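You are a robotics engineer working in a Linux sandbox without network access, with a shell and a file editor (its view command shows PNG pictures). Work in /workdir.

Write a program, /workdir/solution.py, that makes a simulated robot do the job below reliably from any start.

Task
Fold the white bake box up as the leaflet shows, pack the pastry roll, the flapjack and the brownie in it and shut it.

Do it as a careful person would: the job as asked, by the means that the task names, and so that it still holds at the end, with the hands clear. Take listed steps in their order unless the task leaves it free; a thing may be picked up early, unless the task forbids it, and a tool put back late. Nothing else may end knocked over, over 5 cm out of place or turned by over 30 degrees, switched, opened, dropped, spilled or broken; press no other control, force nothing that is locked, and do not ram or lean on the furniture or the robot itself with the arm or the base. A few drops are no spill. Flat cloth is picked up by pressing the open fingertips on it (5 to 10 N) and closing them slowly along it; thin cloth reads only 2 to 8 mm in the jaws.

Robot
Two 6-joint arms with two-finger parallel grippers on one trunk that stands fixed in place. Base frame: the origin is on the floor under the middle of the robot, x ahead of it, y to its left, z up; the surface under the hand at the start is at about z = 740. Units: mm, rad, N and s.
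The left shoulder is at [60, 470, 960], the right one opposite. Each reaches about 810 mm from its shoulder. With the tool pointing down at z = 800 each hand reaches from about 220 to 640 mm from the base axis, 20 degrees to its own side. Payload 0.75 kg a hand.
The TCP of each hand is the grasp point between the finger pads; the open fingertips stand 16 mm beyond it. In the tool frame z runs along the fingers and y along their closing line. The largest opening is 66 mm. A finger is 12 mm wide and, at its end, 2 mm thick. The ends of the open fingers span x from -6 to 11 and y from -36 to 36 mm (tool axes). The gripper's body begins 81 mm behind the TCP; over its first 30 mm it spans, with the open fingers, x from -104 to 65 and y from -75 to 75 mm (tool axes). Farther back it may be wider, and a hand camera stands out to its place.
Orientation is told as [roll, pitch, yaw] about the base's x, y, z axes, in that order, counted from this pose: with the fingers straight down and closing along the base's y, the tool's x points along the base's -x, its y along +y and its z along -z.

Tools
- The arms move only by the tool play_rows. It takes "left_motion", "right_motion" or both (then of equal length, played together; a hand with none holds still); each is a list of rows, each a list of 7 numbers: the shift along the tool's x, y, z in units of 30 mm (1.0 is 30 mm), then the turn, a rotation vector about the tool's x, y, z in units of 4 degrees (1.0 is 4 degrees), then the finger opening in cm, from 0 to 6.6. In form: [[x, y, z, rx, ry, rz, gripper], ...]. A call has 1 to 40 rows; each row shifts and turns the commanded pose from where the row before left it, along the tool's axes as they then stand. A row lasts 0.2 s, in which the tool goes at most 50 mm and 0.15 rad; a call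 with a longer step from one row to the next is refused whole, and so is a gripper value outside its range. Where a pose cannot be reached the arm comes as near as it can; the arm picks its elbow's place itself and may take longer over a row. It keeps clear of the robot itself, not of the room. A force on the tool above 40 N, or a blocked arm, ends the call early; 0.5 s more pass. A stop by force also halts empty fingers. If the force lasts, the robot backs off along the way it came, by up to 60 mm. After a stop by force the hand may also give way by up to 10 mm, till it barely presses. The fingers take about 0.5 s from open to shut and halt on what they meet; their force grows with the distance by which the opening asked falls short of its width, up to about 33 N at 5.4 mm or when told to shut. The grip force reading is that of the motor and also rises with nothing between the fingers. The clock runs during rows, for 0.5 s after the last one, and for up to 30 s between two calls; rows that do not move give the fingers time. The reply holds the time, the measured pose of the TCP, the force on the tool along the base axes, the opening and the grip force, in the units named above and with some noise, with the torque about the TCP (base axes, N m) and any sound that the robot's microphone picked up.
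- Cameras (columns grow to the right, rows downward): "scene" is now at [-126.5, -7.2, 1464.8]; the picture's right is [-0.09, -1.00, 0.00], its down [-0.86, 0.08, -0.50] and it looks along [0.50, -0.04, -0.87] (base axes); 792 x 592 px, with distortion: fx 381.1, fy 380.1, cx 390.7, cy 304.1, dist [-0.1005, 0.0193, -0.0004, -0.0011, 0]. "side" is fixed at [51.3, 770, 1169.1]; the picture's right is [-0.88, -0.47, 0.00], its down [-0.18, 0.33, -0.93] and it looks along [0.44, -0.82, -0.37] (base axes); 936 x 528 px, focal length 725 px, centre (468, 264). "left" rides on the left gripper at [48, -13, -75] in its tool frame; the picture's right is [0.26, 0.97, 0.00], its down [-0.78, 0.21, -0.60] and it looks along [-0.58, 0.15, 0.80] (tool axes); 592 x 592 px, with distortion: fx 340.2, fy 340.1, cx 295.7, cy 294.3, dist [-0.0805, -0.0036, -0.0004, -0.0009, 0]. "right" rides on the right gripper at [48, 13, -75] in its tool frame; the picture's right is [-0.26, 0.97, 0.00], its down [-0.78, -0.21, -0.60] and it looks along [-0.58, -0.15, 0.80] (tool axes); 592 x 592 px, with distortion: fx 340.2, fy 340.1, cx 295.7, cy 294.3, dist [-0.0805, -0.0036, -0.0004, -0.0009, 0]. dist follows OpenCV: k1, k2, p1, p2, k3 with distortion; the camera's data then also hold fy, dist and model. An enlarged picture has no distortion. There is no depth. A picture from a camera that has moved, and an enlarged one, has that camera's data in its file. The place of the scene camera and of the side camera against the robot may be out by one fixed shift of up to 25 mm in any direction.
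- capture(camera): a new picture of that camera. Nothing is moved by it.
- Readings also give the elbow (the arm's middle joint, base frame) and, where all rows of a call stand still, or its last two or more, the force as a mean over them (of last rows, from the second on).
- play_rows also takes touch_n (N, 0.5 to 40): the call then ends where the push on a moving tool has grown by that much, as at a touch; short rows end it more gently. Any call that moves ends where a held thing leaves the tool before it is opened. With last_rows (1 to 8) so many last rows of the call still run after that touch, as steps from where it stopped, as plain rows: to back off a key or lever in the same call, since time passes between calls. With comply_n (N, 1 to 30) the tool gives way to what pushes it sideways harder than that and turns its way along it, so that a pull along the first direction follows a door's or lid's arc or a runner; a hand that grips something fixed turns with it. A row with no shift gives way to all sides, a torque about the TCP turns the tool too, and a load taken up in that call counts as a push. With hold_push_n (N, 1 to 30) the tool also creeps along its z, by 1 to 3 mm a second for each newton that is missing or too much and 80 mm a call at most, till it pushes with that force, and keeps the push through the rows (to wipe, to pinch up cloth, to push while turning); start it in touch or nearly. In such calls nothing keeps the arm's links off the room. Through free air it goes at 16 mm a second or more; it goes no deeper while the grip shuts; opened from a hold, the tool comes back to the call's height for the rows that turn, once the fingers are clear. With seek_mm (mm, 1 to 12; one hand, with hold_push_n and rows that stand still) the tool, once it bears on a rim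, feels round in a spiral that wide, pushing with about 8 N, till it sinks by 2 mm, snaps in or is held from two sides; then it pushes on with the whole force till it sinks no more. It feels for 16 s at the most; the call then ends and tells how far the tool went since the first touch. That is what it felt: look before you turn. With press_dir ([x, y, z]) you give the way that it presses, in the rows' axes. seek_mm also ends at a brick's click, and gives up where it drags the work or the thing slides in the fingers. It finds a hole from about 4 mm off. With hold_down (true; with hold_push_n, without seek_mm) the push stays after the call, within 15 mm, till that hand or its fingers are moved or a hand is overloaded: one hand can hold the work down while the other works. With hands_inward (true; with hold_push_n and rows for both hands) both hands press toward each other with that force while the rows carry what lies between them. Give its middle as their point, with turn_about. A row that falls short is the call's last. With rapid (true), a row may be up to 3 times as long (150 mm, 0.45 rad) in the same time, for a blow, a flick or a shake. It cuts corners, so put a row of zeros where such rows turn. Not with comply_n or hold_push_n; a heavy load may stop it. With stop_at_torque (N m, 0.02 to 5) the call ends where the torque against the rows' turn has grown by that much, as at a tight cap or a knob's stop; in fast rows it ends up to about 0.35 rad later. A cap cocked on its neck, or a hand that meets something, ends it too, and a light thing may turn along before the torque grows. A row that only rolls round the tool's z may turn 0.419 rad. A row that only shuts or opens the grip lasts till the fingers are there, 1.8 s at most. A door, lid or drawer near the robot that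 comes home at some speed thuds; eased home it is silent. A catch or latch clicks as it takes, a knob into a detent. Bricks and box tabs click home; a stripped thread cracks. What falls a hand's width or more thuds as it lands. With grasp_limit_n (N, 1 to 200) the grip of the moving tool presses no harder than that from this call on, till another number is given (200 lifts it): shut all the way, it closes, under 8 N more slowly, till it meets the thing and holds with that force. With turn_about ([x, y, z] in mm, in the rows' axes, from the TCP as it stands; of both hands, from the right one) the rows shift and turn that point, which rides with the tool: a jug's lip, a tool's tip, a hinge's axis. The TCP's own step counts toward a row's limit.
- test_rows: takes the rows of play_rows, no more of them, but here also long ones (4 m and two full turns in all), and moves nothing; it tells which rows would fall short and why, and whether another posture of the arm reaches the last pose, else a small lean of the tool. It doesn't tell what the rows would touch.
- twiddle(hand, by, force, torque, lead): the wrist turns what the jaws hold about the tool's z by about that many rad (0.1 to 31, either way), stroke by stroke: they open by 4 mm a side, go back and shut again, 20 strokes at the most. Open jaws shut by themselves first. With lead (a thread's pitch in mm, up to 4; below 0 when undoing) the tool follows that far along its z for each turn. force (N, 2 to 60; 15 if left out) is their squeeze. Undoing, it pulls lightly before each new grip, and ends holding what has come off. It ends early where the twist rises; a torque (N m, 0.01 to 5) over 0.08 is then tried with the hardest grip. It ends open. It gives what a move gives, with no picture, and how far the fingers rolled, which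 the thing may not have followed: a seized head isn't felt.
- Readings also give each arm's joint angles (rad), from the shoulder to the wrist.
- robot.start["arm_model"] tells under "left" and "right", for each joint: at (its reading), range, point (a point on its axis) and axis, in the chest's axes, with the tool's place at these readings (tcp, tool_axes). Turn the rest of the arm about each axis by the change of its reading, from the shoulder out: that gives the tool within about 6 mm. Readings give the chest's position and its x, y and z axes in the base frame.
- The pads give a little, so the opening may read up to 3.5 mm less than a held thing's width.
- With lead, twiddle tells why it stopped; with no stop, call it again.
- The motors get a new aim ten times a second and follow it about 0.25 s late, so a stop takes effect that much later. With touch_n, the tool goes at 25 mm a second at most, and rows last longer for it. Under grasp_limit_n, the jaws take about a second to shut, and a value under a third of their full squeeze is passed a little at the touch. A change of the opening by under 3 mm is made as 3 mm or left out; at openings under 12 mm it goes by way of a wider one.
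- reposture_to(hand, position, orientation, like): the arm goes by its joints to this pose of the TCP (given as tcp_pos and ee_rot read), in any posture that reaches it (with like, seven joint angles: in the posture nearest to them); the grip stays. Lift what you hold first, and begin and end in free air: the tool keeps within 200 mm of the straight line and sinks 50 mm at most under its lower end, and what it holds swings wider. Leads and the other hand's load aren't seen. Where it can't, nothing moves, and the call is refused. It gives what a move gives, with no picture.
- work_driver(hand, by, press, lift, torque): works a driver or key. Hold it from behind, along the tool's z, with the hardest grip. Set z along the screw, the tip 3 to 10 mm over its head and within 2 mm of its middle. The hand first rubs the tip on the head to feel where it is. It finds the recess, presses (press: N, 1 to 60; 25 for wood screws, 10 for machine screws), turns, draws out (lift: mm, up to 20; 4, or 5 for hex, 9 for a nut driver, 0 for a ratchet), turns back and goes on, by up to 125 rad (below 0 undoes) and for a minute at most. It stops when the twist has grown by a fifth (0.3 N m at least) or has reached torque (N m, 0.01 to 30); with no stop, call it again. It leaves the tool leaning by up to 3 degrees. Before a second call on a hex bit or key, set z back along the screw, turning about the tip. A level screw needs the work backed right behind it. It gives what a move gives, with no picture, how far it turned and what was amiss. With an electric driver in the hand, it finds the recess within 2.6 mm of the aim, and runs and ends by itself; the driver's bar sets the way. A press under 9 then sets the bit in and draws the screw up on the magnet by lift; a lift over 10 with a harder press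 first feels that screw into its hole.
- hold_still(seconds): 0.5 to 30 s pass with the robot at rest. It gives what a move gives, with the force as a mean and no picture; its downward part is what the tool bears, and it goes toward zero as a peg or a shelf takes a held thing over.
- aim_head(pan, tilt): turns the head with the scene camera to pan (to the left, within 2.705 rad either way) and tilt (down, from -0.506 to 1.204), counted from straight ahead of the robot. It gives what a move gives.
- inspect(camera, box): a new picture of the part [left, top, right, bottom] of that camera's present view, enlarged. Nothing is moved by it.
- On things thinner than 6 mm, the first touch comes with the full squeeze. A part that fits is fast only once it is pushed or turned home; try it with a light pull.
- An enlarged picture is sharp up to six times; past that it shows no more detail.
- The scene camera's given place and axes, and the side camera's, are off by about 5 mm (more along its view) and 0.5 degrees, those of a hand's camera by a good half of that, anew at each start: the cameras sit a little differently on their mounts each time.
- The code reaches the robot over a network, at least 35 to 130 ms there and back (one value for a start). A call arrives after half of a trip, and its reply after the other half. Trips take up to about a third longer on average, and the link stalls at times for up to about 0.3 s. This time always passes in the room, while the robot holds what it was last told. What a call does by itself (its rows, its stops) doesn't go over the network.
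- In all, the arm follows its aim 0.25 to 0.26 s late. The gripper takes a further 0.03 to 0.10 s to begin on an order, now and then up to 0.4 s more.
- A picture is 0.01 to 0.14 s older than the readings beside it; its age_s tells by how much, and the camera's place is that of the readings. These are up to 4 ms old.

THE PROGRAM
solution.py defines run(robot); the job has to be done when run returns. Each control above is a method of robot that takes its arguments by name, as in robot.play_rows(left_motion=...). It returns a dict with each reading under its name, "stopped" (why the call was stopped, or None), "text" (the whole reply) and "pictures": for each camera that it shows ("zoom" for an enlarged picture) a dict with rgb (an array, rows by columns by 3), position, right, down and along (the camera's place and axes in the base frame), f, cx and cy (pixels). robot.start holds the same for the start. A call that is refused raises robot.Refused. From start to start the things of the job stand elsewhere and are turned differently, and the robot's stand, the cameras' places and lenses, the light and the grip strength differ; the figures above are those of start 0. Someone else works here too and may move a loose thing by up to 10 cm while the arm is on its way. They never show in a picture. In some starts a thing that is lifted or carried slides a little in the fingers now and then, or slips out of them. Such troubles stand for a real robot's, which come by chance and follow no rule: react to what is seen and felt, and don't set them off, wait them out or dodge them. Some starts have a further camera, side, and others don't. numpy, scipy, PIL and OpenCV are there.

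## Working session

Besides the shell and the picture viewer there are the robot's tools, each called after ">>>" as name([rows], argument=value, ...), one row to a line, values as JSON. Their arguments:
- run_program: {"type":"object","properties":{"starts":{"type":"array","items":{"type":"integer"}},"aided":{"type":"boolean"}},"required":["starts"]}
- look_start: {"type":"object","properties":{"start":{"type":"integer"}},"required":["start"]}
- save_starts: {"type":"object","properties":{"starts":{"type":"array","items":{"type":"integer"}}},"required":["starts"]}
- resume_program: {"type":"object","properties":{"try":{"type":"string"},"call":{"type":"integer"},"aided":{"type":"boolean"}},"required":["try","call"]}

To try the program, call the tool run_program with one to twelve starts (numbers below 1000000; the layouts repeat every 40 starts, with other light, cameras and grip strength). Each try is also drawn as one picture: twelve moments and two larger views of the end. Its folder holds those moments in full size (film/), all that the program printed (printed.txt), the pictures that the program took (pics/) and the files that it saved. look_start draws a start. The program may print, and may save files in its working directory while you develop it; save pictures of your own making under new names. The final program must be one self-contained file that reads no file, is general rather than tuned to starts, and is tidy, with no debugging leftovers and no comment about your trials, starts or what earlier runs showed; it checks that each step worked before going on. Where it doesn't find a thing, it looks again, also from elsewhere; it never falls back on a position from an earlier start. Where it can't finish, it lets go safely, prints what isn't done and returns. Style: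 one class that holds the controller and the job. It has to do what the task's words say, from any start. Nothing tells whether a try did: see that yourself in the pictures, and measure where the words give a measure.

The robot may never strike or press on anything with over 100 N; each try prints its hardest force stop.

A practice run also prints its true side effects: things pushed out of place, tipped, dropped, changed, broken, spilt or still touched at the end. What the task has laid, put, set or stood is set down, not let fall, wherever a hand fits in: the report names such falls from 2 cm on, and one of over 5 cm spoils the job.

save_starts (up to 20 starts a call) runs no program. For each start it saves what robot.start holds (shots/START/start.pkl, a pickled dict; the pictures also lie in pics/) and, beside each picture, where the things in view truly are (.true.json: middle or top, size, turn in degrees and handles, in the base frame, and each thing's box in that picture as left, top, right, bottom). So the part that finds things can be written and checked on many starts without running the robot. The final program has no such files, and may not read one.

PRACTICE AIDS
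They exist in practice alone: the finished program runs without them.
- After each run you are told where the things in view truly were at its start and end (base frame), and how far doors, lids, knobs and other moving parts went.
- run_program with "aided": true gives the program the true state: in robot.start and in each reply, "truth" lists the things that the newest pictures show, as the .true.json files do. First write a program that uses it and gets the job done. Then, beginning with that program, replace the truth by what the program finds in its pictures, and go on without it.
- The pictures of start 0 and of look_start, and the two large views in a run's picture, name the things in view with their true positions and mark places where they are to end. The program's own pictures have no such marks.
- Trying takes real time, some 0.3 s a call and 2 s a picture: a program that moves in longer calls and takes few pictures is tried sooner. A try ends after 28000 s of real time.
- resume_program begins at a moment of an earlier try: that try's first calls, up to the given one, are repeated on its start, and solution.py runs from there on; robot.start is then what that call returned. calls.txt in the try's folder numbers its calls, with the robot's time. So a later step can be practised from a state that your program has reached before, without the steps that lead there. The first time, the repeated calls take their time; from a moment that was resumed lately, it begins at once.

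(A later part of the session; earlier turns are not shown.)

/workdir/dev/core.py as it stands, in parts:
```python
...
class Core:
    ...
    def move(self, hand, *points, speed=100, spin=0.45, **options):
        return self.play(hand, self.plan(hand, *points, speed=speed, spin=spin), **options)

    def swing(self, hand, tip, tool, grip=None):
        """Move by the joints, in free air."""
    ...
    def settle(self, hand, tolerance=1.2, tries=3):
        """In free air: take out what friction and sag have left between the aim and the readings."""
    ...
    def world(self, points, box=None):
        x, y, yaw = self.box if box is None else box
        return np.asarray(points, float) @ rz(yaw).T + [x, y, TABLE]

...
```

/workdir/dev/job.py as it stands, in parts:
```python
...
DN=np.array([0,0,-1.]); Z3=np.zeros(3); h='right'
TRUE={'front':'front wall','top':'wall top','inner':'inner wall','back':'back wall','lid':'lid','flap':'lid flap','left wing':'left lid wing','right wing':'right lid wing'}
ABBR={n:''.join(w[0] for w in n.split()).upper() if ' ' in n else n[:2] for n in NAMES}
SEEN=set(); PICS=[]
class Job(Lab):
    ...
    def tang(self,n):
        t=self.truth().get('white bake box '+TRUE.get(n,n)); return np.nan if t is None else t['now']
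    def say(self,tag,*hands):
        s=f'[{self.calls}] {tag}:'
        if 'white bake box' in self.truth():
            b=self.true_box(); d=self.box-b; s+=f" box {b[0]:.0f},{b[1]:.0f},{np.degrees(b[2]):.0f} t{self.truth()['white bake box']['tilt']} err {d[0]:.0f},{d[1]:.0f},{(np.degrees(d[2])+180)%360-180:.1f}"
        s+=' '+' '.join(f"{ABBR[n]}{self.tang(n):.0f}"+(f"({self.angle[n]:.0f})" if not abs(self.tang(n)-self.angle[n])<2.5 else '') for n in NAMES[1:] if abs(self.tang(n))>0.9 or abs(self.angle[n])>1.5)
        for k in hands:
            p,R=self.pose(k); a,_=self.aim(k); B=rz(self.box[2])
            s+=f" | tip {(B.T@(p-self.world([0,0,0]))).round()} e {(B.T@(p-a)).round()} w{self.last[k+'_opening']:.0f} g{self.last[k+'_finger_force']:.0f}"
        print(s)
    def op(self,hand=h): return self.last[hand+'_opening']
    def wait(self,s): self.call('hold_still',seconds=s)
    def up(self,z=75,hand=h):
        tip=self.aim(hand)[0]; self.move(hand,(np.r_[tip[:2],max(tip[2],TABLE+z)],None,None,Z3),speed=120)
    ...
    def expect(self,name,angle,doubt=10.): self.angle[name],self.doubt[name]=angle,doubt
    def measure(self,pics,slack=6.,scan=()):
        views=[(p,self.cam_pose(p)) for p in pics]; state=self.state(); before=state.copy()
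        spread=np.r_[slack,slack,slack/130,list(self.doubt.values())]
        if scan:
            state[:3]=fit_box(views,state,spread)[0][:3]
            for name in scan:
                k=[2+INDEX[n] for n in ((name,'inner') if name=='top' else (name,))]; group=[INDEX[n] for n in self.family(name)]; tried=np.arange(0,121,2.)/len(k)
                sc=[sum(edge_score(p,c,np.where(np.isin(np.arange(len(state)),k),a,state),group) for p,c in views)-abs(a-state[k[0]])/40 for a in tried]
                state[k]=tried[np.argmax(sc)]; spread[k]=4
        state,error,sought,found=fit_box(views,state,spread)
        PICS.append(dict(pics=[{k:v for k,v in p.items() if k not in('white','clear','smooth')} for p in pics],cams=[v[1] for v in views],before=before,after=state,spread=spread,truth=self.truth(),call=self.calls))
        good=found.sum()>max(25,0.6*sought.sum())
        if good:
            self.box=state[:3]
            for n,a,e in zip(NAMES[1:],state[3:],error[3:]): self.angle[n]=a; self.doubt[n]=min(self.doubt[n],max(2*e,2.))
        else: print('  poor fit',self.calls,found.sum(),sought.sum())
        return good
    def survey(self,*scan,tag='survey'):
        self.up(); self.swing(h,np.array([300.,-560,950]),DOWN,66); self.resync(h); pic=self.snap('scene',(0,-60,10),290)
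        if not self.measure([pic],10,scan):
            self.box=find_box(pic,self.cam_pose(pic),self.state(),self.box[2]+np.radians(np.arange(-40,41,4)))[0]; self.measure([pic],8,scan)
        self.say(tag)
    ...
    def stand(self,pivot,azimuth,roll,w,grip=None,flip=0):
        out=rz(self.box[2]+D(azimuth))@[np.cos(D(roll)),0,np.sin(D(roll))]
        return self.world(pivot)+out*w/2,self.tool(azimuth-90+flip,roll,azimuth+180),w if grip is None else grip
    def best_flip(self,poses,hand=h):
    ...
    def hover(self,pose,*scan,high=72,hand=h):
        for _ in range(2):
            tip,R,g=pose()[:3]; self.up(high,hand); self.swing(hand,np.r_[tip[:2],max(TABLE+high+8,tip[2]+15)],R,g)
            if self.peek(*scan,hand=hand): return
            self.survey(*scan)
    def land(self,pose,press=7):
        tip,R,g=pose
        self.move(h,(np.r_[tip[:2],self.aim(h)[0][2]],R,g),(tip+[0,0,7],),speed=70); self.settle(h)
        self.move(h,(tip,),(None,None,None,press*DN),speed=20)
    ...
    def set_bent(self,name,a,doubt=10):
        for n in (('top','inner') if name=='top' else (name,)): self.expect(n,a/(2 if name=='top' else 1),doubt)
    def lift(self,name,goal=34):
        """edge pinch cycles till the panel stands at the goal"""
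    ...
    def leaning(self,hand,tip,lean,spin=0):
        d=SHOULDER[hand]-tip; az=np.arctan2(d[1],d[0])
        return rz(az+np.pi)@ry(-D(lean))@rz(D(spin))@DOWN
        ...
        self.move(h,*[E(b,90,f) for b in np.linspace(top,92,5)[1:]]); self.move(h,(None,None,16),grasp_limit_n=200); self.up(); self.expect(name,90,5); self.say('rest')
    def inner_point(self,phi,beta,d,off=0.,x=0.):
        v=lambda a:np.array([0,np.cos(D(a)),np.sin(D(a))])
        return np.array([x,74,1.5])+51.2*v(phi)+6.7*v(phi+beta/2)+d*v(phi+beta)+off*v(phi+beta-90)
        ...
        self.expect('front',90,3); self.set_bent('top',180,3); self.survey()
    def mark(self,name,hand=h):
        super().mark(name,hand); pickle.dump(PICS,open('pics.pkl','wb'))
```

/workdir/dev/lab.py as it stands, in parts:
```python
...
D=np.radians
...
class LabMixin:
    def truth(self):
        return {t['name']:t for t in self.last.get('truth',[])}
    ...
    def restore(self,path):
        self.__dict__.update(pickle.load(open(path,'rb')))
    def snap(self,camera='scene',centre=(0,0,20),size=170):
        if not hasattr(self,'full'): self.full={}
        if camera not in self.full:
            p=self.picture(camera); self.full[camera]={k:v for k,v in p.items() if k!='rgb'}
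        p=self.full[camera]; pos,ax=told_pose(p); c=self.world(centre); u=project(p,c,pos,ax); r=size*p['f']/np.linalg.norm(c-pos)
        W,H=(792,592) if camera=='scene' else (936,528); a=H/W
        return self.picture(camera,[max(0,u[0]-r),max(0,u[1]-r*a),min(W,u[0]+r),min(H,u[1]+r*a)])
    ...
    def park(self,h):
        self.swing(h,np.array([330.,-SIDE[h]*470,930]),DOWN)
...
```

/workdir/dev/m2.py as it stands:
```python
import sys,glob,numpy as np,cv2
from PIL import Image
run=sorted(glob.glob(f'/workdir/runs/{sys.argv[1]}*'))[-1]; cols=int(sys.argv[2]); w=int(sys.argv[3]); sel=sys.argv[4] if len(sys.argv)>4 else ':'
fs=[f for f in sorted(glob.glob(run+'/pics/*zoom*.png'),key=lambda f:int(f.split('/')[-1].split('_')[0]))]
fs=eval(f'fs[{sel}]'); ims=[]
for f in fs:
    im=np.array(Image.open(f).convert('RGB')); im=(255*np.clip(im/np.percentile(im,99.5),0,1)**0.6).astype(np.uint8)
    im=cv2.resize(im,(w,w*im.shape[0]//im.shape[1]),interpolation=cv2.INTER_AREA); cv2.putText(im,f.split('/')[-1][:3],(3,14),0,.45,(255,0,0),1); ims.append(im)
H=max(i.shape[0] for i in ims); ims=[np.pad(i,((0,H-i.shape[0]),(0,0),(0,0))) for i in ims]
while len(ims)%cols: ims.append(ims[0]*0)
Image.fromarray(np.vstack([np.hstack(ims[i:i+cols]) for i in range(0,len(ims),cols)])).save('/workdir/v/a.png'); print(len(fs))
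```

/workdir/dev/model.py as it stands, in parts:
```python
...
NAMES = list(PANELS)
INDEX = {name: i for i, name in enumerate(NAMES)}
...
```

View /workdir/v/a.png

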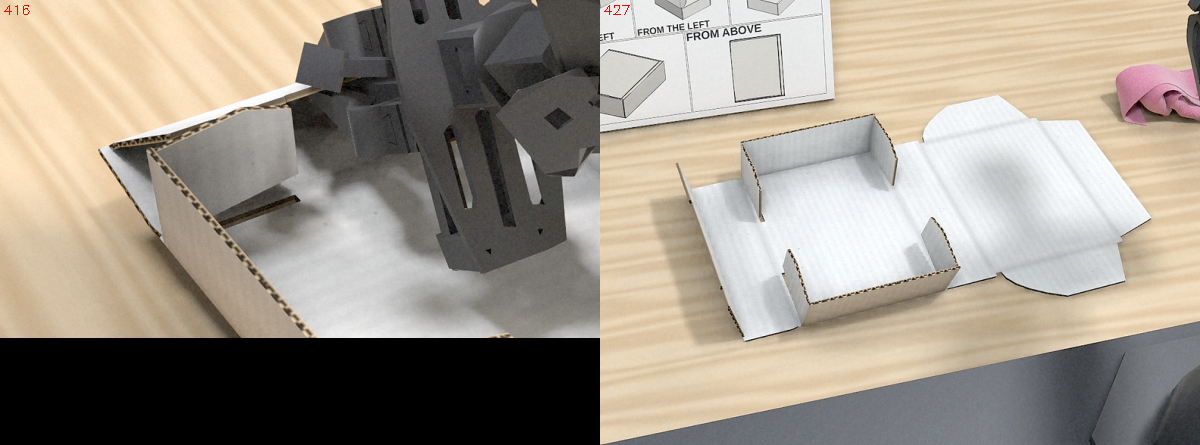

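```bash
cd /workdir; python - <<'E'
s=open('dev/job.py').read()
s=s.replace("""t=self.truth().get('white bake box '+TRUE.get(n,n)); return np.nan if t is None else t['now']""","""k='white bake box '+TRUE.get(n,n); t=self.truth().get(k); return np.nan if t is None else t['now']""")
s=s.replace("""k=[2+INDEX[n] for n in ((name,'inner') if name=='top' else (name,))]""","""k=[2+INDEX[name]]""")
s=s.replace("""        for n in (('top','inner') if name=='top' else (name,)): self.expect(n,a/(2 if name=='top' else 1),doubt)""","""        self.expect(name,a,doubt)""")
# compact log: only hinges that differ from the last report
s=s.replace("""for n in NAMES[1:] if abs(self.tang(n))>0.9 or abs(self.angle[n])>1.5)""","""for n in NAMES[1:] if abs(self.tang(n)-SHOWN.get(n,0))>1.5 or (tag=='survey' and abs(self.angle[n])>3))
        SHOWN.update({n:self.tang(n) for n in NAMES[1:] if abs(self.tang(n)-SHOWN.get(n,0))>1.5})""")
s=s.replace("SEEN=set();","SEEN=set(); SHOWN={};")
a=s.index('    def inner_point('); b=s.index('    def mark(')
s=s[:a]+'''    def inner_point(self,phi,top,inner,d,off=0.,x=0.):
        v=lambda a:np.array([0,np.cos(D(a)),np.sin(D(a))])
        return np.array([x,74,1.5])+51.2*v(phi)+6.7*v(phi+top)+d*v(phi+top+inner)+off*v(phi+top+inner-90)
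    def raise_front(self):
        for cycle in range(2):
            a=self.angle['front']; out=51.2*np.cos(D(a))+1.5; P=np.array([0,68.,3]); w0=min(66,out+6+12)
            f=self.best_flip(lambda f:[self.stand(P,90,r,w,flip=f) for r,w in((0,66),(25,50),(50,40))])
            S=lambda r,w,g=None:self.stand(P,90,r,w,g,f); r0=0 if a<10 else 8
            self.hover(lambda:S(-6 if a<10 else r0,w0),high=72 if a<10 else 95); U=rz(self.box[2])@EY
            tip,R,g=S(-6 if a<10 else r0,w0); self.move(h,(np.r_[tip[:2],self.aim(h)[0][2]],R,g),(tip+[0,0,20],),speed=70)
            tip,R,g=S(r0,w0); self.move(h,(tip+[0,0,7],R),speed=70); self.settle(h); self.move(h,(tip,),(None,None,None,8*DN),speed=20); self.say('landed',h)
            load=lambda r:(10.5+2*np.sin(D(r)))*DN-3*U
            w=out+6; self.move(h,S(r0,w,w-7),(None,),(None,None,None,9*DN-3*U),grasp_limit_n=8); self.say('pinch',h)
            for r in (12,25,38,50):
                w=self.op(); self.move(h,(*S(r,w-2,w-9),load(r)),spin=0.22); self.say(f'roll {r}',h)
            self.snap('side',(0,70,30),130); self.wait(4 if cycle==0 else 8); w=self.op()
            self.move(h,(*S(28,w+4,w),7*DN)); self.move(h,(None,None,w0),(None,),grasp_limit_n=200); self.move(h,(*S(10,w0),Z3)); self.say('rest',h)
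            self.expect('front',self.tang('front'),5); self.up(100)
        self.survey()
    def fold_over(self):
        phi,top=self.angle['front'],self.angle['top']
        f=self.best_flip(lambda f:[self.stand(self.inner_point(phi,top,0,36),90,0,66,flip=f)])
        def S(phi,top,inner,d=36,off=1.5,w=66,g=None): return self.stand(self.inner_point(phi,top,inner,d,off),90,0,w,g,f)
        self.hover(lambda:S(phi,top,0,36,14),high=115); phi,top=self.angle['front'],self.angle['top']; self.say('survey')
        self.move(h,S(phi,top,0,36,14)); self.move(h,S(phi,top,0),speed=40)
        for p in ((phi+8,top+15,0),(74,103,0),(84,105,10),(88,105,30),(90,100,50,36,1.5,50),(90,95,70,36,1.5,30)):
            self.move(h,S(*p),speed=40); self.say(f'{np.round(p[:3])}',h)
            if p[0] in (74,88): self.snap('side',(0,70,30),130)
        self.move(h,S(90,90,90,36,1.5,10,0),(None,),(None,),speed=30,grasp_limit_n=200); self.say('squeezed',h); self.snap('side',(0,70,30),130)
        self.move(h,(None,None,24),(None,)); self.say('open',h); self.up()
        for n in ('front','top','inner'): self.expect(n,90,3)
        self.survey()
'''+s[b:]
open('dev/job.py','w').write(s)
E
cat > solution.py <<'E'
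import sys; sys.path.insert(0,'/workdir/dev')
from job import *
def run(robot):
    j=Job(robot); j.restore('/workdir/runs/031_start16/d.pkl')
    j.expect('front',0,1); j.expect('top',73,4); j.expect('inner',1,1)
    j.survey(); j.raise_front(); j.mark('d'); j.fold_over(); j.mark('e')
E
```

```text
(no output)
```

>>> resume_program(try="031_start16", call=376, aided=true)

```text
start 16: the program ran to its end; ended at 1060 s after 88 calls; force stops 0; side effects: none; picture: runs/032_start16/film.png
truly, at the start (base frame, mm): white bake box middle [400.0, -53.0, 741.0], turned -178.0 degrees; pastry roll middle [580.0, 286.0, 758.0], turned -76.0 degrees; white bake box inside top [400.0, -55.0, 743.0], turned -178.0 degrees; flapjack middle [506.0, 273.0, 755.0], turned -85.0 degrees; brownie middle [429.0, 260.0, 756.0], turned -72.0 degrees; white bake box right side middle [283.0, -56.0, 741.0], turned to 0.0 degrees (shut 90.0, open 0.0); white bake box back wall middle [403.0, -153.0, 741.0], turned to -0.0 degrees (shut 90.0, open 0.0); white bake box right back ear middle [286.0, -156.0, 741.0], turned to 0.0 degrees (shut 90.0, open 0.0); white bake box front wall middle [397.0, 47.0, 741.0], turned to -0.0 degrees (shut 90.0, open 0.0); white bake box right front ear middle [280.0, 43.0, 741.0], turned to -0.0 degrees (shut 90.0, open 0.0); white bake box wall top middle [396.0, 75.0, 741.0], turned to -0.0 degrees (shut 90.0, open 0.0); white bake box left side middle [517.0, -50.0, 741.0], turned to 0.0 degrees (shut 90.0, open 0.0); white bake box inner wall middle [396.0, 104.0, 741.0], turned to -0.0 degrees (shut 90.0, open 0.0); baking sheet middle [506.0, 273.0, 744.0], turned -80.0 degrees; white bake box left back ear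 middle [520.0, -149.0, 741.0], turned to 0.0 degrees (shut 90.0, open 0.0); white bake box lid middle [405.0, -247.0, 741.0], turned to 0.0 degrees (shut 90.0, open 0.0)
truly, at the end (base frame, mm): white bake box middle [396.0, -301.0, 742.0], turned -178.0 degrees; pastry roll middle [580.0, 286.0, 758.0], turned -76.0 degrees; white bake box inside top [396.0, -303.0, 743.0], turned -178.0 degrees; flapjack middle [506.0, 273.0, 755.0], turned -85.0 degrees; brownie middle [429.0, 260.0, 756.0], turned -72.0 degrees; white bake box right lid wing middle [297.0, -502.0, 742.0], turned to 0.1 degrees (shut 90.0, open 0.0); white bake box lid flap middle [406.0, -585.0, 742.0], turned to 0.3 degrees (shut 90.0, open 0.0); white bake box lid middle [403.0, -495.0, 741.0], turned to 0.1 degrees (shut 90.0, open 0.0); white bake box right back ear middle [330.0, -375.0, 772.0], turned to 89.0 degrees (shut 90.0, open 0.0); white bake box back wall middle [400.0, -401.0, 742.0], turned to -0.1 degrees (shut 90.0, open 0.0); orange t-shirt middle [534.0, 604.0, 775.0], its own corners (two of the hem, then the upper outer ends) [[594.0, 628.0, 741.0], [543.0, 581.0, 741.0], [428.0, 615.0, 741.0], [510.0, 643.0, 741.0]], the middle of its top edge [518.0, 625.0, 817.0], 17% lying open; white bake box left lid wing middle [510.0, -495.0, 742.0], turned to 0.9 degrees (shut 90.0, open 0.0); white bake box left back ear middle [465.0, -370.0, 770.0], turned to 89.5 degrees (shut 90.0, open 0.0); lens cloth middle [487.0, -726.0, 756.0], its own corners [[459.0, -652.0, 741.0], [467.0, -733.0, 741.0], [551.0, -842.0, 741.0], [429.0, -752.0, 741.0]], 24% lying open; white bake box right side middle [300.0, -305.0, 767.0], turned to 79.0 degrees (shut 90.0, open 0.0); baking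 sheet middle [506.0, 273.0, 744.0], turned -80.0 degrees
truly, parts that move: white bake box right side turns from 90 (shut) to 0 (open) degrees: 0 at the start, 0 to 79.1 on the way, 79 at the end; white bake box back wall turns from 90 (shut) to 0 (open) degrees: -0 at the start, -0.6 to 4.5 on the way, -0.1 at the end; white bake box right back ear turns from 90 (shut) to 0 (open) degrees: 0 at the start, 0 to 90 on the way, 89 at the end; white bake box front wall turns from 90 (shut) to 0 (open) degrees: -0 at the start, -2 to 8.6 on the way, 0.1 at the end; white bake box right front ear turns from 90 (shut) to 0 (open) degrees: -0 at the start, -0 to 92.5 on the way, 91.6 at the end; white bake box wall top turns from 90 (shut) to 0 (open) degrees: -0 at the start, -0.1 to 125.8 on the way, 23.1 at the end; white bake box left side turns from 90 (shut) to 0 (open) degrees: 0 at the start, 0 to 84 on the way, 83.5 at the end; white bake box inner wall turns from 90 (shut) to 0 (open) degrees: -0 at the start, -2 to 14.6 on the way, -1.2 at the end
3.  7.] e [-1. -2. -2.] w46 g0
[392] roll 25: box 392,-287,4 t0 err -0,6,-0.4  | tip [-2. 87. 10.] e [-2. -1. -3.] w37 g0
[393] roll 38: box 392,-287,4 t0 err -0,6,-0.4  | tip [-2. 80. 11.] e [-2. -1. -3.] w26 g0
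[394] roll 50: box 392,-286,4 t0 err -0,6,-0.4  | tip [-2. 75.  8.] e [-2. -1. -4.] w14 g0
[399] rest: box 396,-289,3 t0 err -4,9,0.9  | tip [  3. 101.   8.] e [ 3.  1. -1.] w66 g0
  poor fit 403 21 106
  poor fit 403 57 109
[408] survey: box 396,-289,3 t0 err -1,-1,0.2 tonan(73) LSnan(83) LFEnan(90) LBE90 RS79 RFEnan(93) RBE89
  poor fit 412 66 112
  poor fit 412 67 113
[417] survey: box 396,-289,3 t0 err -0,-1,0.2 tonan(73) LSnan(83) LFEnan(90) LBE90 RS79 RFEnan(92) RBE89
[423] landed: box 396,-289,3 t0 err 0,-1,0.1 to2(73) | tip [ -1. 103.   2.] e [-1.  2. -1.] w66 g0
[424] pinch: box 395,-294,2 t0 err 0,4,0.6 to5(73) | tip [-1. 98.  2.] e [-1.  0. -1.] w54 g3
[425] roll 12: box 395,-297,3 t0 err 0,7,0.1 to23(73) | tip [-2. 93.  7.] e [-2. -1. -2.] w44 g0
[426] roll 25: box 395,-297,3 t0 err 0,7,0.1  | tip [-2. 87. 10.] e [-2.  0. -2.] w35 g0
[427] roll 38: box 395,-297,3 t0 err 0,7,0.0  | tip [-2. 81. 10.] e [-2. -0. -3.] w24 g0
[428] roll 50: box 395,-297,3 t0 err 0,7,0.0  | tip [-2. 75.  8.] e [-2. -0. -3.] w13 g0
[433] rest: box 397,-301,2 t0 err -1,11,1.0  | tip [ 2. 99.  8.] e [ 2. -1. -0.] w66 g0
[439] survey: box 396,-301,2 t0 err -1,-1,0.4 tonan(73) LSnan(83) LFEnan(90) LBE90 RS79 RFEnan(92) RBE89
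saved d at call 440
[444] survey: box 396,-301,2 t0 err -0,-1,0.1 to23(73) LS84 LFE90 LBE90 RS79 RFE92 RBE89
[447] [ 9. 88.  0.]: box 396,-301,2 t0 err -1,-1,0.1  | tip [  1. 155.  53.] e [1. 1. 1.] w66 g0
[448] [ 74 103   0]: box 396,-301,2 t0 err -1,-1,0.1  | tip [ 0. 78. 55.] e [ 0. -0.  1.] w66 g0
[450] [ 84 105  10]: box 396,-301,2 t0 err -1,-1,0.1  | tip [-0. 72. 39.] e [-0.  0. -2.] w66 g0
[451] [ 88 105  30]: box 396,-301,2 t0 err -1,-1,0.1  | tip [ 1. 75. 28.] e [ 1.  0. -0.] w66 g0
[453] [ 90 100  50]: box 396,-301,2 t0 err -1,-1,0.1  | tip [-1. 73. 20.] e [-1. -0. -1.] w50 g0
[454] [90 95 70]: box 396,-301,2 t0 err -1,-1,0.1  | tip [-1. 71. 17.] e [-1. -1. -1.] w30 g0
[455] squeezed: box 396,-301,2 t0 err -1,-1,0.1  | tip [-2. 69. 12.] e [-2. -2. -4.] w0 g22
[457] open: box 396,-301,2 t0 err -1,-1,0.1  | tip [-2. 69. 12.] e [-2. -2. -5.] w24 g0
  poor fit 463 206 390
  poor fit 463 206 390
[463] survey: box 396,-301,2 t0 err -0,1,0.1 frnan(90) tonan(90) innan(90) LSnan(83) LFEnan(91) LBE90 RS79 RFEnan(92) RBE89
saved e at call 464
```

```bash
cd /workdir; head -12 runs/032_start16/printed.txt | cut -c1-200; python dev/m2.py 032 3 500 1:4
```

```text
  <377> right joints allow a turn about the tool's z of: [3.316, -2.618]
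  <380> 2.80 times; it has an f, cx and cy of its own
[380] survey: box 392,-279,3 t0 err -0,-1,0.4 tonan(73) LSnan(83) LFEnan(91) LBE90 RS79(82) RFEnan(93) RBE89
  <384> taken
[389] landed: box 392,-279,3 t0 err -1,-1,0.4 to2(73) in-2(1) LS84 LFE90 RFE92 | tip [  0. 102.   2.] e [ 0.  1. -1.] w66 g0
[390] pinch: box 393,-283,3 t0 err -1,2,0.4  | tip [-1. 98.  2.] e [-1.  1. -1.] w56 g3
[391] roll 12: box 393,-287,4 t0 err -1,7,-0.2 to24(73) | tip [-1. 93.  7.] e [-1. -2. -2.] w46 g0
[392] roll 25: box 392,-287,4 t0 err -0,6,-0.4  | tip [-2. 87. 10.] e [-2. -1. -3.] w37 g0
[393] roll 38: box 392,-287,4 t0 err -0,6,-0.4  | tip [-2. 80. 11.] e [-2. -1. -3.] w26 g0
[394] roll 50: box 392,-286,4 t0 err -0,6,-0.4  | tip [-2. 75.  8.] e [-2. -1. -4.] w14 g0
[399] rest: box 396,-289,3 t0 err -4,9,0.9  | tip [  3. 101.   8.] e [ 3.  1. -1.] w66 g0
  poor fit 403 21 106
3
```

View /workdir/v/a.png

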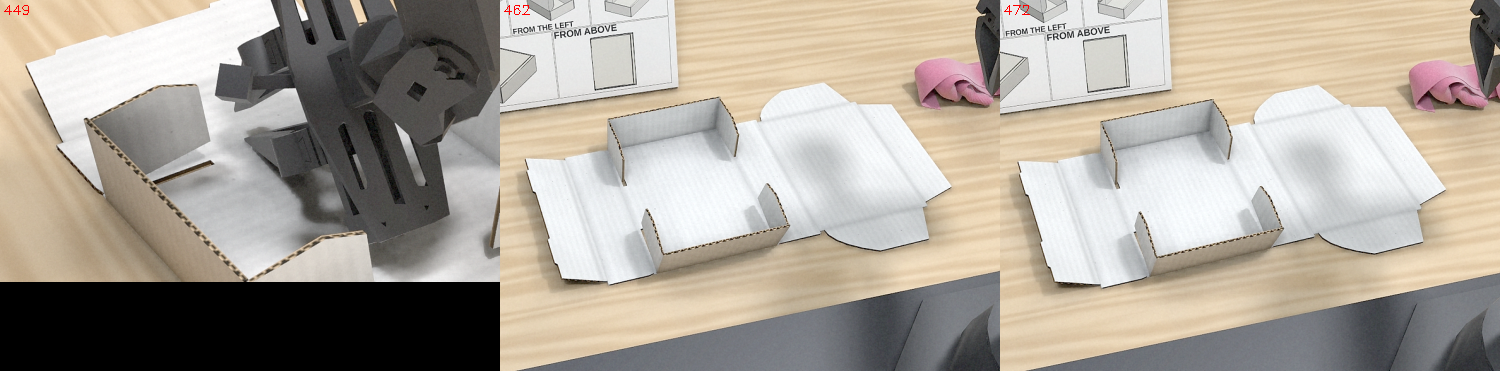

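```bash
cd /workdir; python - <<'E'
s=open('dev/job.py').read()
a=s.index("            self.hover(lambda:S(-6 if a<10"); b=s.index("            tip,R,g=S(r0,w0); self.move(h,(tip+[0,0,7],R)")
s=s[:a]+'''            def entry():
                edge=self.inner_point(a,self.angle['top'],0,48,1.5); tip,R,g=S(-10 if a<10 else r0,w0)
                return tip+rz(self.box[2])@[0,max(0,edge[1]+7-68-w0),edge[2]],R,g
            self.hover(entry,high=72 if a<10 else 95); U=rz(self.box[2])@EY
            tip,R,g=entry(); self.move(h,(np.r_[tip[:2],self.aim(h)[0][2]],R,g),(tip-[0,0,12],),(S(-10 if a<10 else r0,w0)[0]+[0,0,17],),speed=70)
'''+s[b:]
s=s.replace("self.say('pinch',h)\n","self.say('pinch',h)\n            if self.tang('top')<50: raise RuntimeError('flattened')\n")
open('dev/job.py','w').write(s)
E
```

```text
(no output)
```

>>> resume_program(try="031_start16", call=376, aided=true)

```text
start 16: the program ran to its end; ended at 1055 s after 89 calls; force stops 2, the hardest at 48 N; side effects: none; picture: runs/033_start16/film.png
truly, at the start (base frame, mm): white bake box middle [400.0, -53.0, 741.0], turned -178.0 degrees; pastry roll middle [580.0, 286.0, 758.0], turned -76.0 degrees; white bake box inside top [400.0, -55.0, 743.0], turned -178.0 degrees; flapjack middle [506.0, 273.0, 755.0], turned -85.0 degrees; brownie middle [429.0, 260.0, 756.0], turned -72.0 degrees; white bake box right side middle [283.0, -56.0, 741.0], turned to 0.0 degrees (shut 90.0, open 0.0); white bake box back wall middle [403.0, -153.0, 741.0], turned to -0.0 degrees (shut 90.0, open 0.0); white bake box right back ear middle [286.0, -156.0, 741.0], turned to 0.0 degrees (shut 90.0, open 0.0); white bake box front wall middle [397.0, 47.0, 741.0], turned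 to -0.0 degrees (shut 90.0, open 0.0); white bake box right front ear middle [280.0, 43.0, 741.0], turned to -0.0 degrees (shut 90.0, open 0.0); white bake box wall top middle [396.0, 75.0, 741.0], turned to -0.0 degrees (shut 90.0, open 0.0); white bake box left side middle [517.0, -50.0, 741.0], turned to 0.0 degrees (shut 90.0, open 0.0); white bake box inner wall middle [396.0, 104.0, 741.0], turned to -0.0 degrees (shut 90.0, open 0.0); baking sheet middle [506.0, 273.0, 744.0], turned -80.0 degrees; white bake box left back ear middle [520.0, -149.0, 741.0], turned to 0.0 degrees (shut 90.0, open 0.0); white bake box lid middle [405.0, -247.0, 741.0], turned to 0.0 degrees (shut 90.0, open 0.0)
truly, at the end (base frame, mm): white bake box middle [407.0, -335.0, 742.0], turned -178.0 degrees; pastry roll middle [580.0, 286.0, 758.0], turned -76.0 degrees; white bake box inside top [407.0, -337.0, 743.0], turned -178.0 degrees; flapjack middle [506.0, 273.0, 755.0], turned -85.0 degrees; brownie middle [429.0, 260.0, 756.0], turned -72.0 degrees; white bake box right lid wing middle [308.0, -536.0, 742.0], turned to 0.1 degrees (shut 90.0, open 0.0); white bake box right back ear middle [343.0, -409.0, 771.0], turned to 89.1 degrees (shut 90.0, open 0.0); white bake box lid middle [414.0, -529.0, 741.0], turned to 0.1 degrees (shut 90.0, open 0.0); white bake box lid flap middle [418.0, -619.0, 742.0], turned to 0.5 degrees (shut 90.0, open 0.0); white bake box back wall middle [411.0, -435.0, 742.0], turned to -0.1 degrees (shut 90.0, open 0.0); orange t-shirt middle [534.0, 604.0, 775.0], its own corners (two of the hem, then the upper outer ends) [[594.0, 628.0, 741.0], [543.0, 581.0, 741.0], [428.0, 615.0, 741.0], [510.0, 643.0, 741.0]], the middle of its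 top edge [518.0, 625.0, 817.0], 17% lying open; white bake box right side middle [312.0, -339.0, 767.0], turned to 82.3 degrees (shut 90.0, open 0.0); white bake box left back ear middle [476.0, -403.0, 770.0], turned to 89.5 degrees (shut 90.0, open 0.0); white bake box left lid wing middle [521.0, -528.0, 742.0], turned to 0.9 degrees (shut 90.0, open 0.0); lens cloth middle [487.0, -726.0, 755.0], its own corners [[459.0, -662.0, 741.0], [467.0, -732.0, 741.0], [551.0, -842.0, 741.0], [428.0, -752.0, 741.0]], 24% lying open; baking sheet middle [506.0, 273.0, 744.0], turned -80.0 degrees
truly, parts that move: white bake box right side turns from 90 (shut) to 0 (open) degrees: 0 at the start, 0 to 89.4 on the way, 82.3 at the end; white bake box back wall turns from 90 (shut) to 0 (open) degrees: -0 at the start, -1.6 to -0 on the way, -0.1 at the end; white bake box right back ear turns from 90 (shut) to 0 (open) degrees: 0 at the start, 0 to 89.3 on the way, 89.1 at the end; white bake box front wall turns from 90 (shut) to 0 (open) degrees: -0 at the start, -0 to 69.6 on the way, 23.4 at the end; white bake box right front ear turns from 90 (shut) to 0 (open) degrees: -0 at the start, -0 to 108.5 on the way, 92.7 at the end; white bake box wall top turns from 90 (shut) to 0 (open) degrees: -0 at the start, -0 to 149.9 on the way, 85.1 at the end; white bake box left side turns from 90 (shut) to 0 (open) degrees: 0 at the start, 0 to 91.5 on the way, 83.1 at the end; white bake box inner wall turns from 90 (shut) to 0 (open) degrees: -0 at the start, -0 to 8.2 on the way, 1.5 at the end
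.] w48 g6
[412] roll 38: box 395,-293,3 t0 err -1,5,-0.3 fr58(28) | tip [-3. 86. 18.] e [-3. -0.  0.] w47 g6
[413] roll 50: box 395,-293,3 t0 err -1,5,-0.3 fr69(28) to76(73) | tip [-3. 84. 21.] e [-3.  1.  1.] w46 g5
[418] rest: box 399,-294,2 t0 err -5,6,0.6 fr38(28) to74 | tip [  2. 101.   9.] e [2. 1. 0.] w66 g0
[424] survey: box 399,-294,2 t0 err -1,-0,0.5 frnan(39) tonan(74) LSnan(83) LFEnan(91) LBE90 RS79 RFEnan(93) RBE89
saved d at call 425
  poor fit 429 57 126
  poor fit 429 58 126
[434] survey: box 399,-294,2 t0 err -1,-0,0.5 frnan(39) tonan(74) LSnan(83) LFEnan(91) LBE90 RS79 RFEnan(93) RBE89
  poor fit 438 56 122
  poor fit 438 55 122
[443] survey: box 399,-294,2 t0 err -1,-0,0.5 frnan(39) tonan(74) LSnan(83) LFEnan(91) LBE90 RS79 RFEnan(93) RBE89
[443] survey: box 399,-294,2 t0 err -1,-0,0.5 frnan(39) tonan(74) LSnan(83) LFEnan(91) LBE90 RS79 RFEnan(93) RBE89
[446] [47. 89.  0.]: box 400,-305,2 t0 err -1,11,0.4 to84(74) | tip [  1. 114.  71.] e [1. 2. 1.] w66 g0
[447] [ 74 103   0]: box 400,-311,2 t0 err -2,17,0.3 fr54(39) to103(74) in4(1) LFE97(91) RS81 RFE104(93) | tip [-0. 81. 58.] e [-0.  3.  4.] w65 g0
[449] [ 84 105  10]: box 400,-311,2 t0 err -2,17,0.5 to105(74) in6(1) LS87(83) LFE101(91) RS85(80) RFE108(93) | tip [ 1. 79. 55.] e [ 1.  8. 14.] w66 g0
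  <450> stops so far: 1, the hardest at 40 N
  <450> stopped in row 2 (right hand): the force on the tool passed its limit at 40 N (the readings are from after the stop); the commanded pose is now the measured one
STOPPED stopped in row 2 (right hand): the force on the tool passed its limit at 40 N (the reading
[451] [ 88 105  30]: box 407,-308,2 t0 err -8,14,0.6  | tip [ 8. 82. 56.] e [0. 0. 0.] w65 g0
STOPPED stopped in row 5 (right hand): the force on the tool passed its limit at 48 N (the reading
[454] [ 90 100  50]: box 408,-308,2 t0 err -9,14,0.6 fr50(39) LFE96(91) RFE103(93) | tip [ 9. 80. 56.] e [0. 0. 0.] w54 g0
[455] [90 95 70]: box 408,-308,2 t1 err -9,14,0.7 fr25(39) to120(74) ba-2 LS92(83) LFE87(91) RS89(80) RFE91 | tip [ 9. 86. 47.] e [ 9. 15. 29.] w29 g0
[456] squeezed: box 405,-311,2 t0 err -7,17,0.4 fr6(39) to149(74) in8(1) LS86(83) LFE98(91) RS84(80) RFE98(93) | tip [ 3. 71. 19.] e [3. 0. 3.] w0 g23
[458] open: box 406,-323,2 t0 err -7,29,0.4  | tip [ 3. 72. 19.] e [3. 1. 3.] w24 g0
  poor fit 464 82 338
  poor fit 464 224 377
[464] survey: box 407,-335,2 t0 err 1,-1,0.3 frnan(90) tonan(90) innan(90) LSnan(83) LFEnan(91) LBE90 RS82(80) RFEnan(93) RBE89
saved e at call 465
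```

```bash
cd /workdir; sed -n 5,16p runs/033_start16/printed.txt | cut -c1-200; python dev/m2.py 033 3 520 1:
```

```text
[390] landed: box 393,-284,3 t0 err -1,4,0.6 to74 LS84 LFE90 RFE92 | tip [-0. 99.  2.] e [-0. -2. -1.] w66 g0
[391] pinch: box 393,-284,3 t0 err -1,4,0.6 to90(73) in2 | tip [-1. 95.  2.] e [-1. -3. -1.] w56 g8
[392] roll 12: box 392,-287,4 t0 err -0,7,-0.3 fr13(0) | tip [-2. 91.  8.] e [-2. -3. -1.] w55 g9
[393] roll 25: box 392,-287,4 t0 err -0,7,-0.3 fr26(0) | tip [-2. 89. 14.] e [-2. -3.  0.] w54 g6
[394] roll 38: box 392,-287,4 t0 err -0,7,-0.3 fr40(0) | tip [-2. 85. 19.] e [-2. -3.  0.] w53 g7
[395] roll 50: box 392,-287,4 t0 err -0,7,-0.3 fr52(0) to93(73) | tip [-2. 81. 23.] e [-2. -3.  0.] w52 g8
[400] rest: box 395,-287,3 t0 err -3,7,0.9 fr27(0) to74 | tip [  2. 101.   9.] e [ 2.  0. -0.] w66 g0
[408] landed: box 395,-287,3 t0 err -1,-1,0.0  | tip [-2. 99.  7.] e [-2. -1. -1.] w66 g0
[409] pinch: box 394,-290,3 t0 err -0,2,-0.0  | tip [-3. 94.  6.] e [-3. -1. -1.] w53 g4
[410] roll 12: box 394,-292,3 t0 err -0,4,-0.1 fr30(28) | tip [-3. 93.  7.] e [-3. -0. -1.] w50 g5
[411] roll 25: box 395,-293,3 t0 err -1,5,-0.2 fr45(28) | tip [-3. 89. 13.] e [-3. -1. -0.] w48 g6
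[412] roll 38: box 395,-293,3 t0 err -1,5,-0.3 fr58(28) | tip [-3. 86. 18.] e [-3. -0.  0.] w47 g6
9
```

View /workdir/v/a.png

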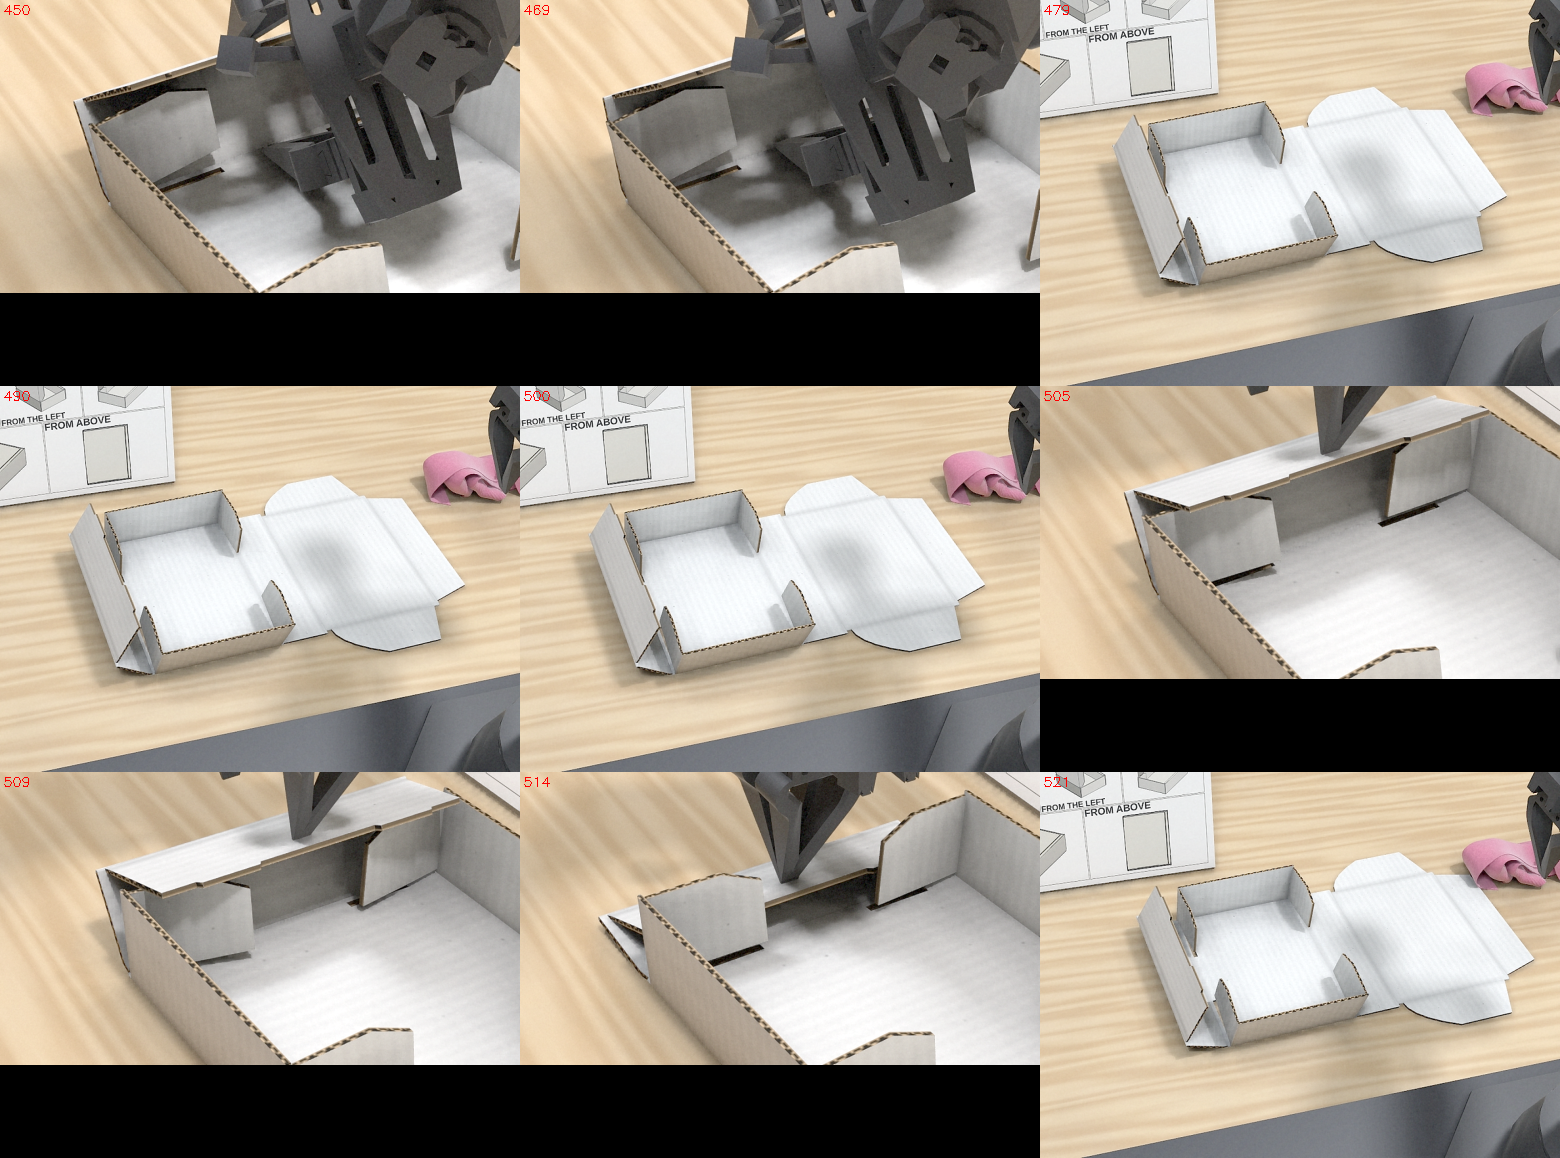

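```bash
cd /workdir; python - <<'E'
s=open('dev/job.py').read()
a=s.index('    def raise_front('); b=s.index('    def mark(')
s=s[:a]+'''    def raise_front(self):
        l='left'; self.lift('top',20); top=self.angle['top']; self.say('survey')
        f=self.best_flip(lambda f:[self.stand((0,0,3),90,30,0,flip=f)])
        pose=lambda:self.stand((0,2,3),90,30,0,flip=f)
        self.hover(pose); self.land(pose(),10); self.say('pinned',h)
        def P(phi,top,d,off,lean,down=0):
            tip=self.world(self.inner_point(phi,top,0,d,off,-30)-down*EZ); return tip,self.leaning(l,tip,lean)
        tip,R=P(0,top,48,0,35,12); back=rz(self.box[2])@EY
        self.up(75,l); self.swing(l,tip+back*14+60*EZ,R,0); self.move(l,(tip+back*14,)); self.settle(l); self.say('behind',l)
        for p in ((0,top+4,48,0,35,12),(3,42,48,0,35,12),(15,45,48,0,36,12),(30,45,40,1.5,39,3),(45,45,37,1.5,43),(60,42,37,1.5,47),(75,40,37,1.5,51),(90,36,37,1.5,54),(97,34,37,1.5,55)):
            self.move(l,P(*p),speed=40,grasp_limit_n=10); self.say(f'{np.round(p[:2])}',l)
        self.snap('side',(0,70,50),130); self.wait(8)
        self.move(l,P(75,30,37,1.5,51),P(50,20,37,10,45),speed=60); self.up(130,l); self.park(l)
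        self.move(h,(None,None,None,Z3)); self.say('rest'); self.expect('front',53,8); self.expect('top',28,8); self.up(130); self.survey()
    def fold_over(self):
        phi,top=self.angle['front'],self.angle['top']
        f=self.best_flip(lambda f:[self.stand(self.inner_point(phi,top,0,36),90,0,66,flip=f)])
        def S(phi,top,inner,d=36,off=1.5,roll=0,w=66,g=None): return self.stand(self.inner_point(phi,top,inner,d,off),90,roll,w,g,f)
        def edge(phi,top,gap=0,roll=8):
            a=D(25+roll); return self.stand(self.inner_point(phi,top,0,48,1.5)+(11+gap)*np.array([0,np.sin(a),-np.cos(a)])+[0,1.3+gap,1.5*gap],90,roll,66,None,f)
        self.hover(lambda:edge(phi,top,8),high=125); phi,top=self.angle['front'],self.angle['top']; self.say('survey')
        self.move(h,edge(phi,top,8)); self.move(h,edge(phi,top),speed=40); self.say('touch',h)
        for p in ((phi+1,top+18),(phi+8,top+32)):
            self.move(h,edge(*p),speed=40); self.say(f'{np.round(p[:3])}',h)
        for p in ((72,70,0,37,1.5,6),(85,78,0,37,1.5,3),(94,84,0,37),(93,92,12),(92,95,30),(90,95,50,36,1.5,0,50),(90,92,70,36,1.5,0,30)):
            self.move(h,S(*p),speed=40); self.say(f'{np.round(p[:3])}',h)
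            if p[2] in (12,50): self.snap('side',(0,70,30),130)
            if abs(self.pose(h)[0][2]-self.aim(h)[0][2])>12: self.snap('side',(0,70,30),130); self.up(120); return
        self.move(h,S(90,90,90,36,1.5,0,10,0),(None,),(None,),speed=30,grasp_limit_n=200); self.say('squeezed',h); self.snap('side',(0,70,30),130)
        self.move(h,(None,None,24),(None,)); self.say('open',h); self.up()
        for n in ('front','top','inner'): self.expect(n,90,3)
        self.survey()
'''+s[b:]
open('dev/job.py','w').write(s)
E
cat > solution.py <<'E'
import sys; sys.path.insert(0,'/workdir/dev')
from job import *
def run(robot):
    j=Job(robot); j.restore('/workdir/runs/029_start16/c.pkl')
    j.survey(); j.raise_front(); j.mark('d'); j.fold_over(); j.mark('e')
E
```

```text
(no output)
```

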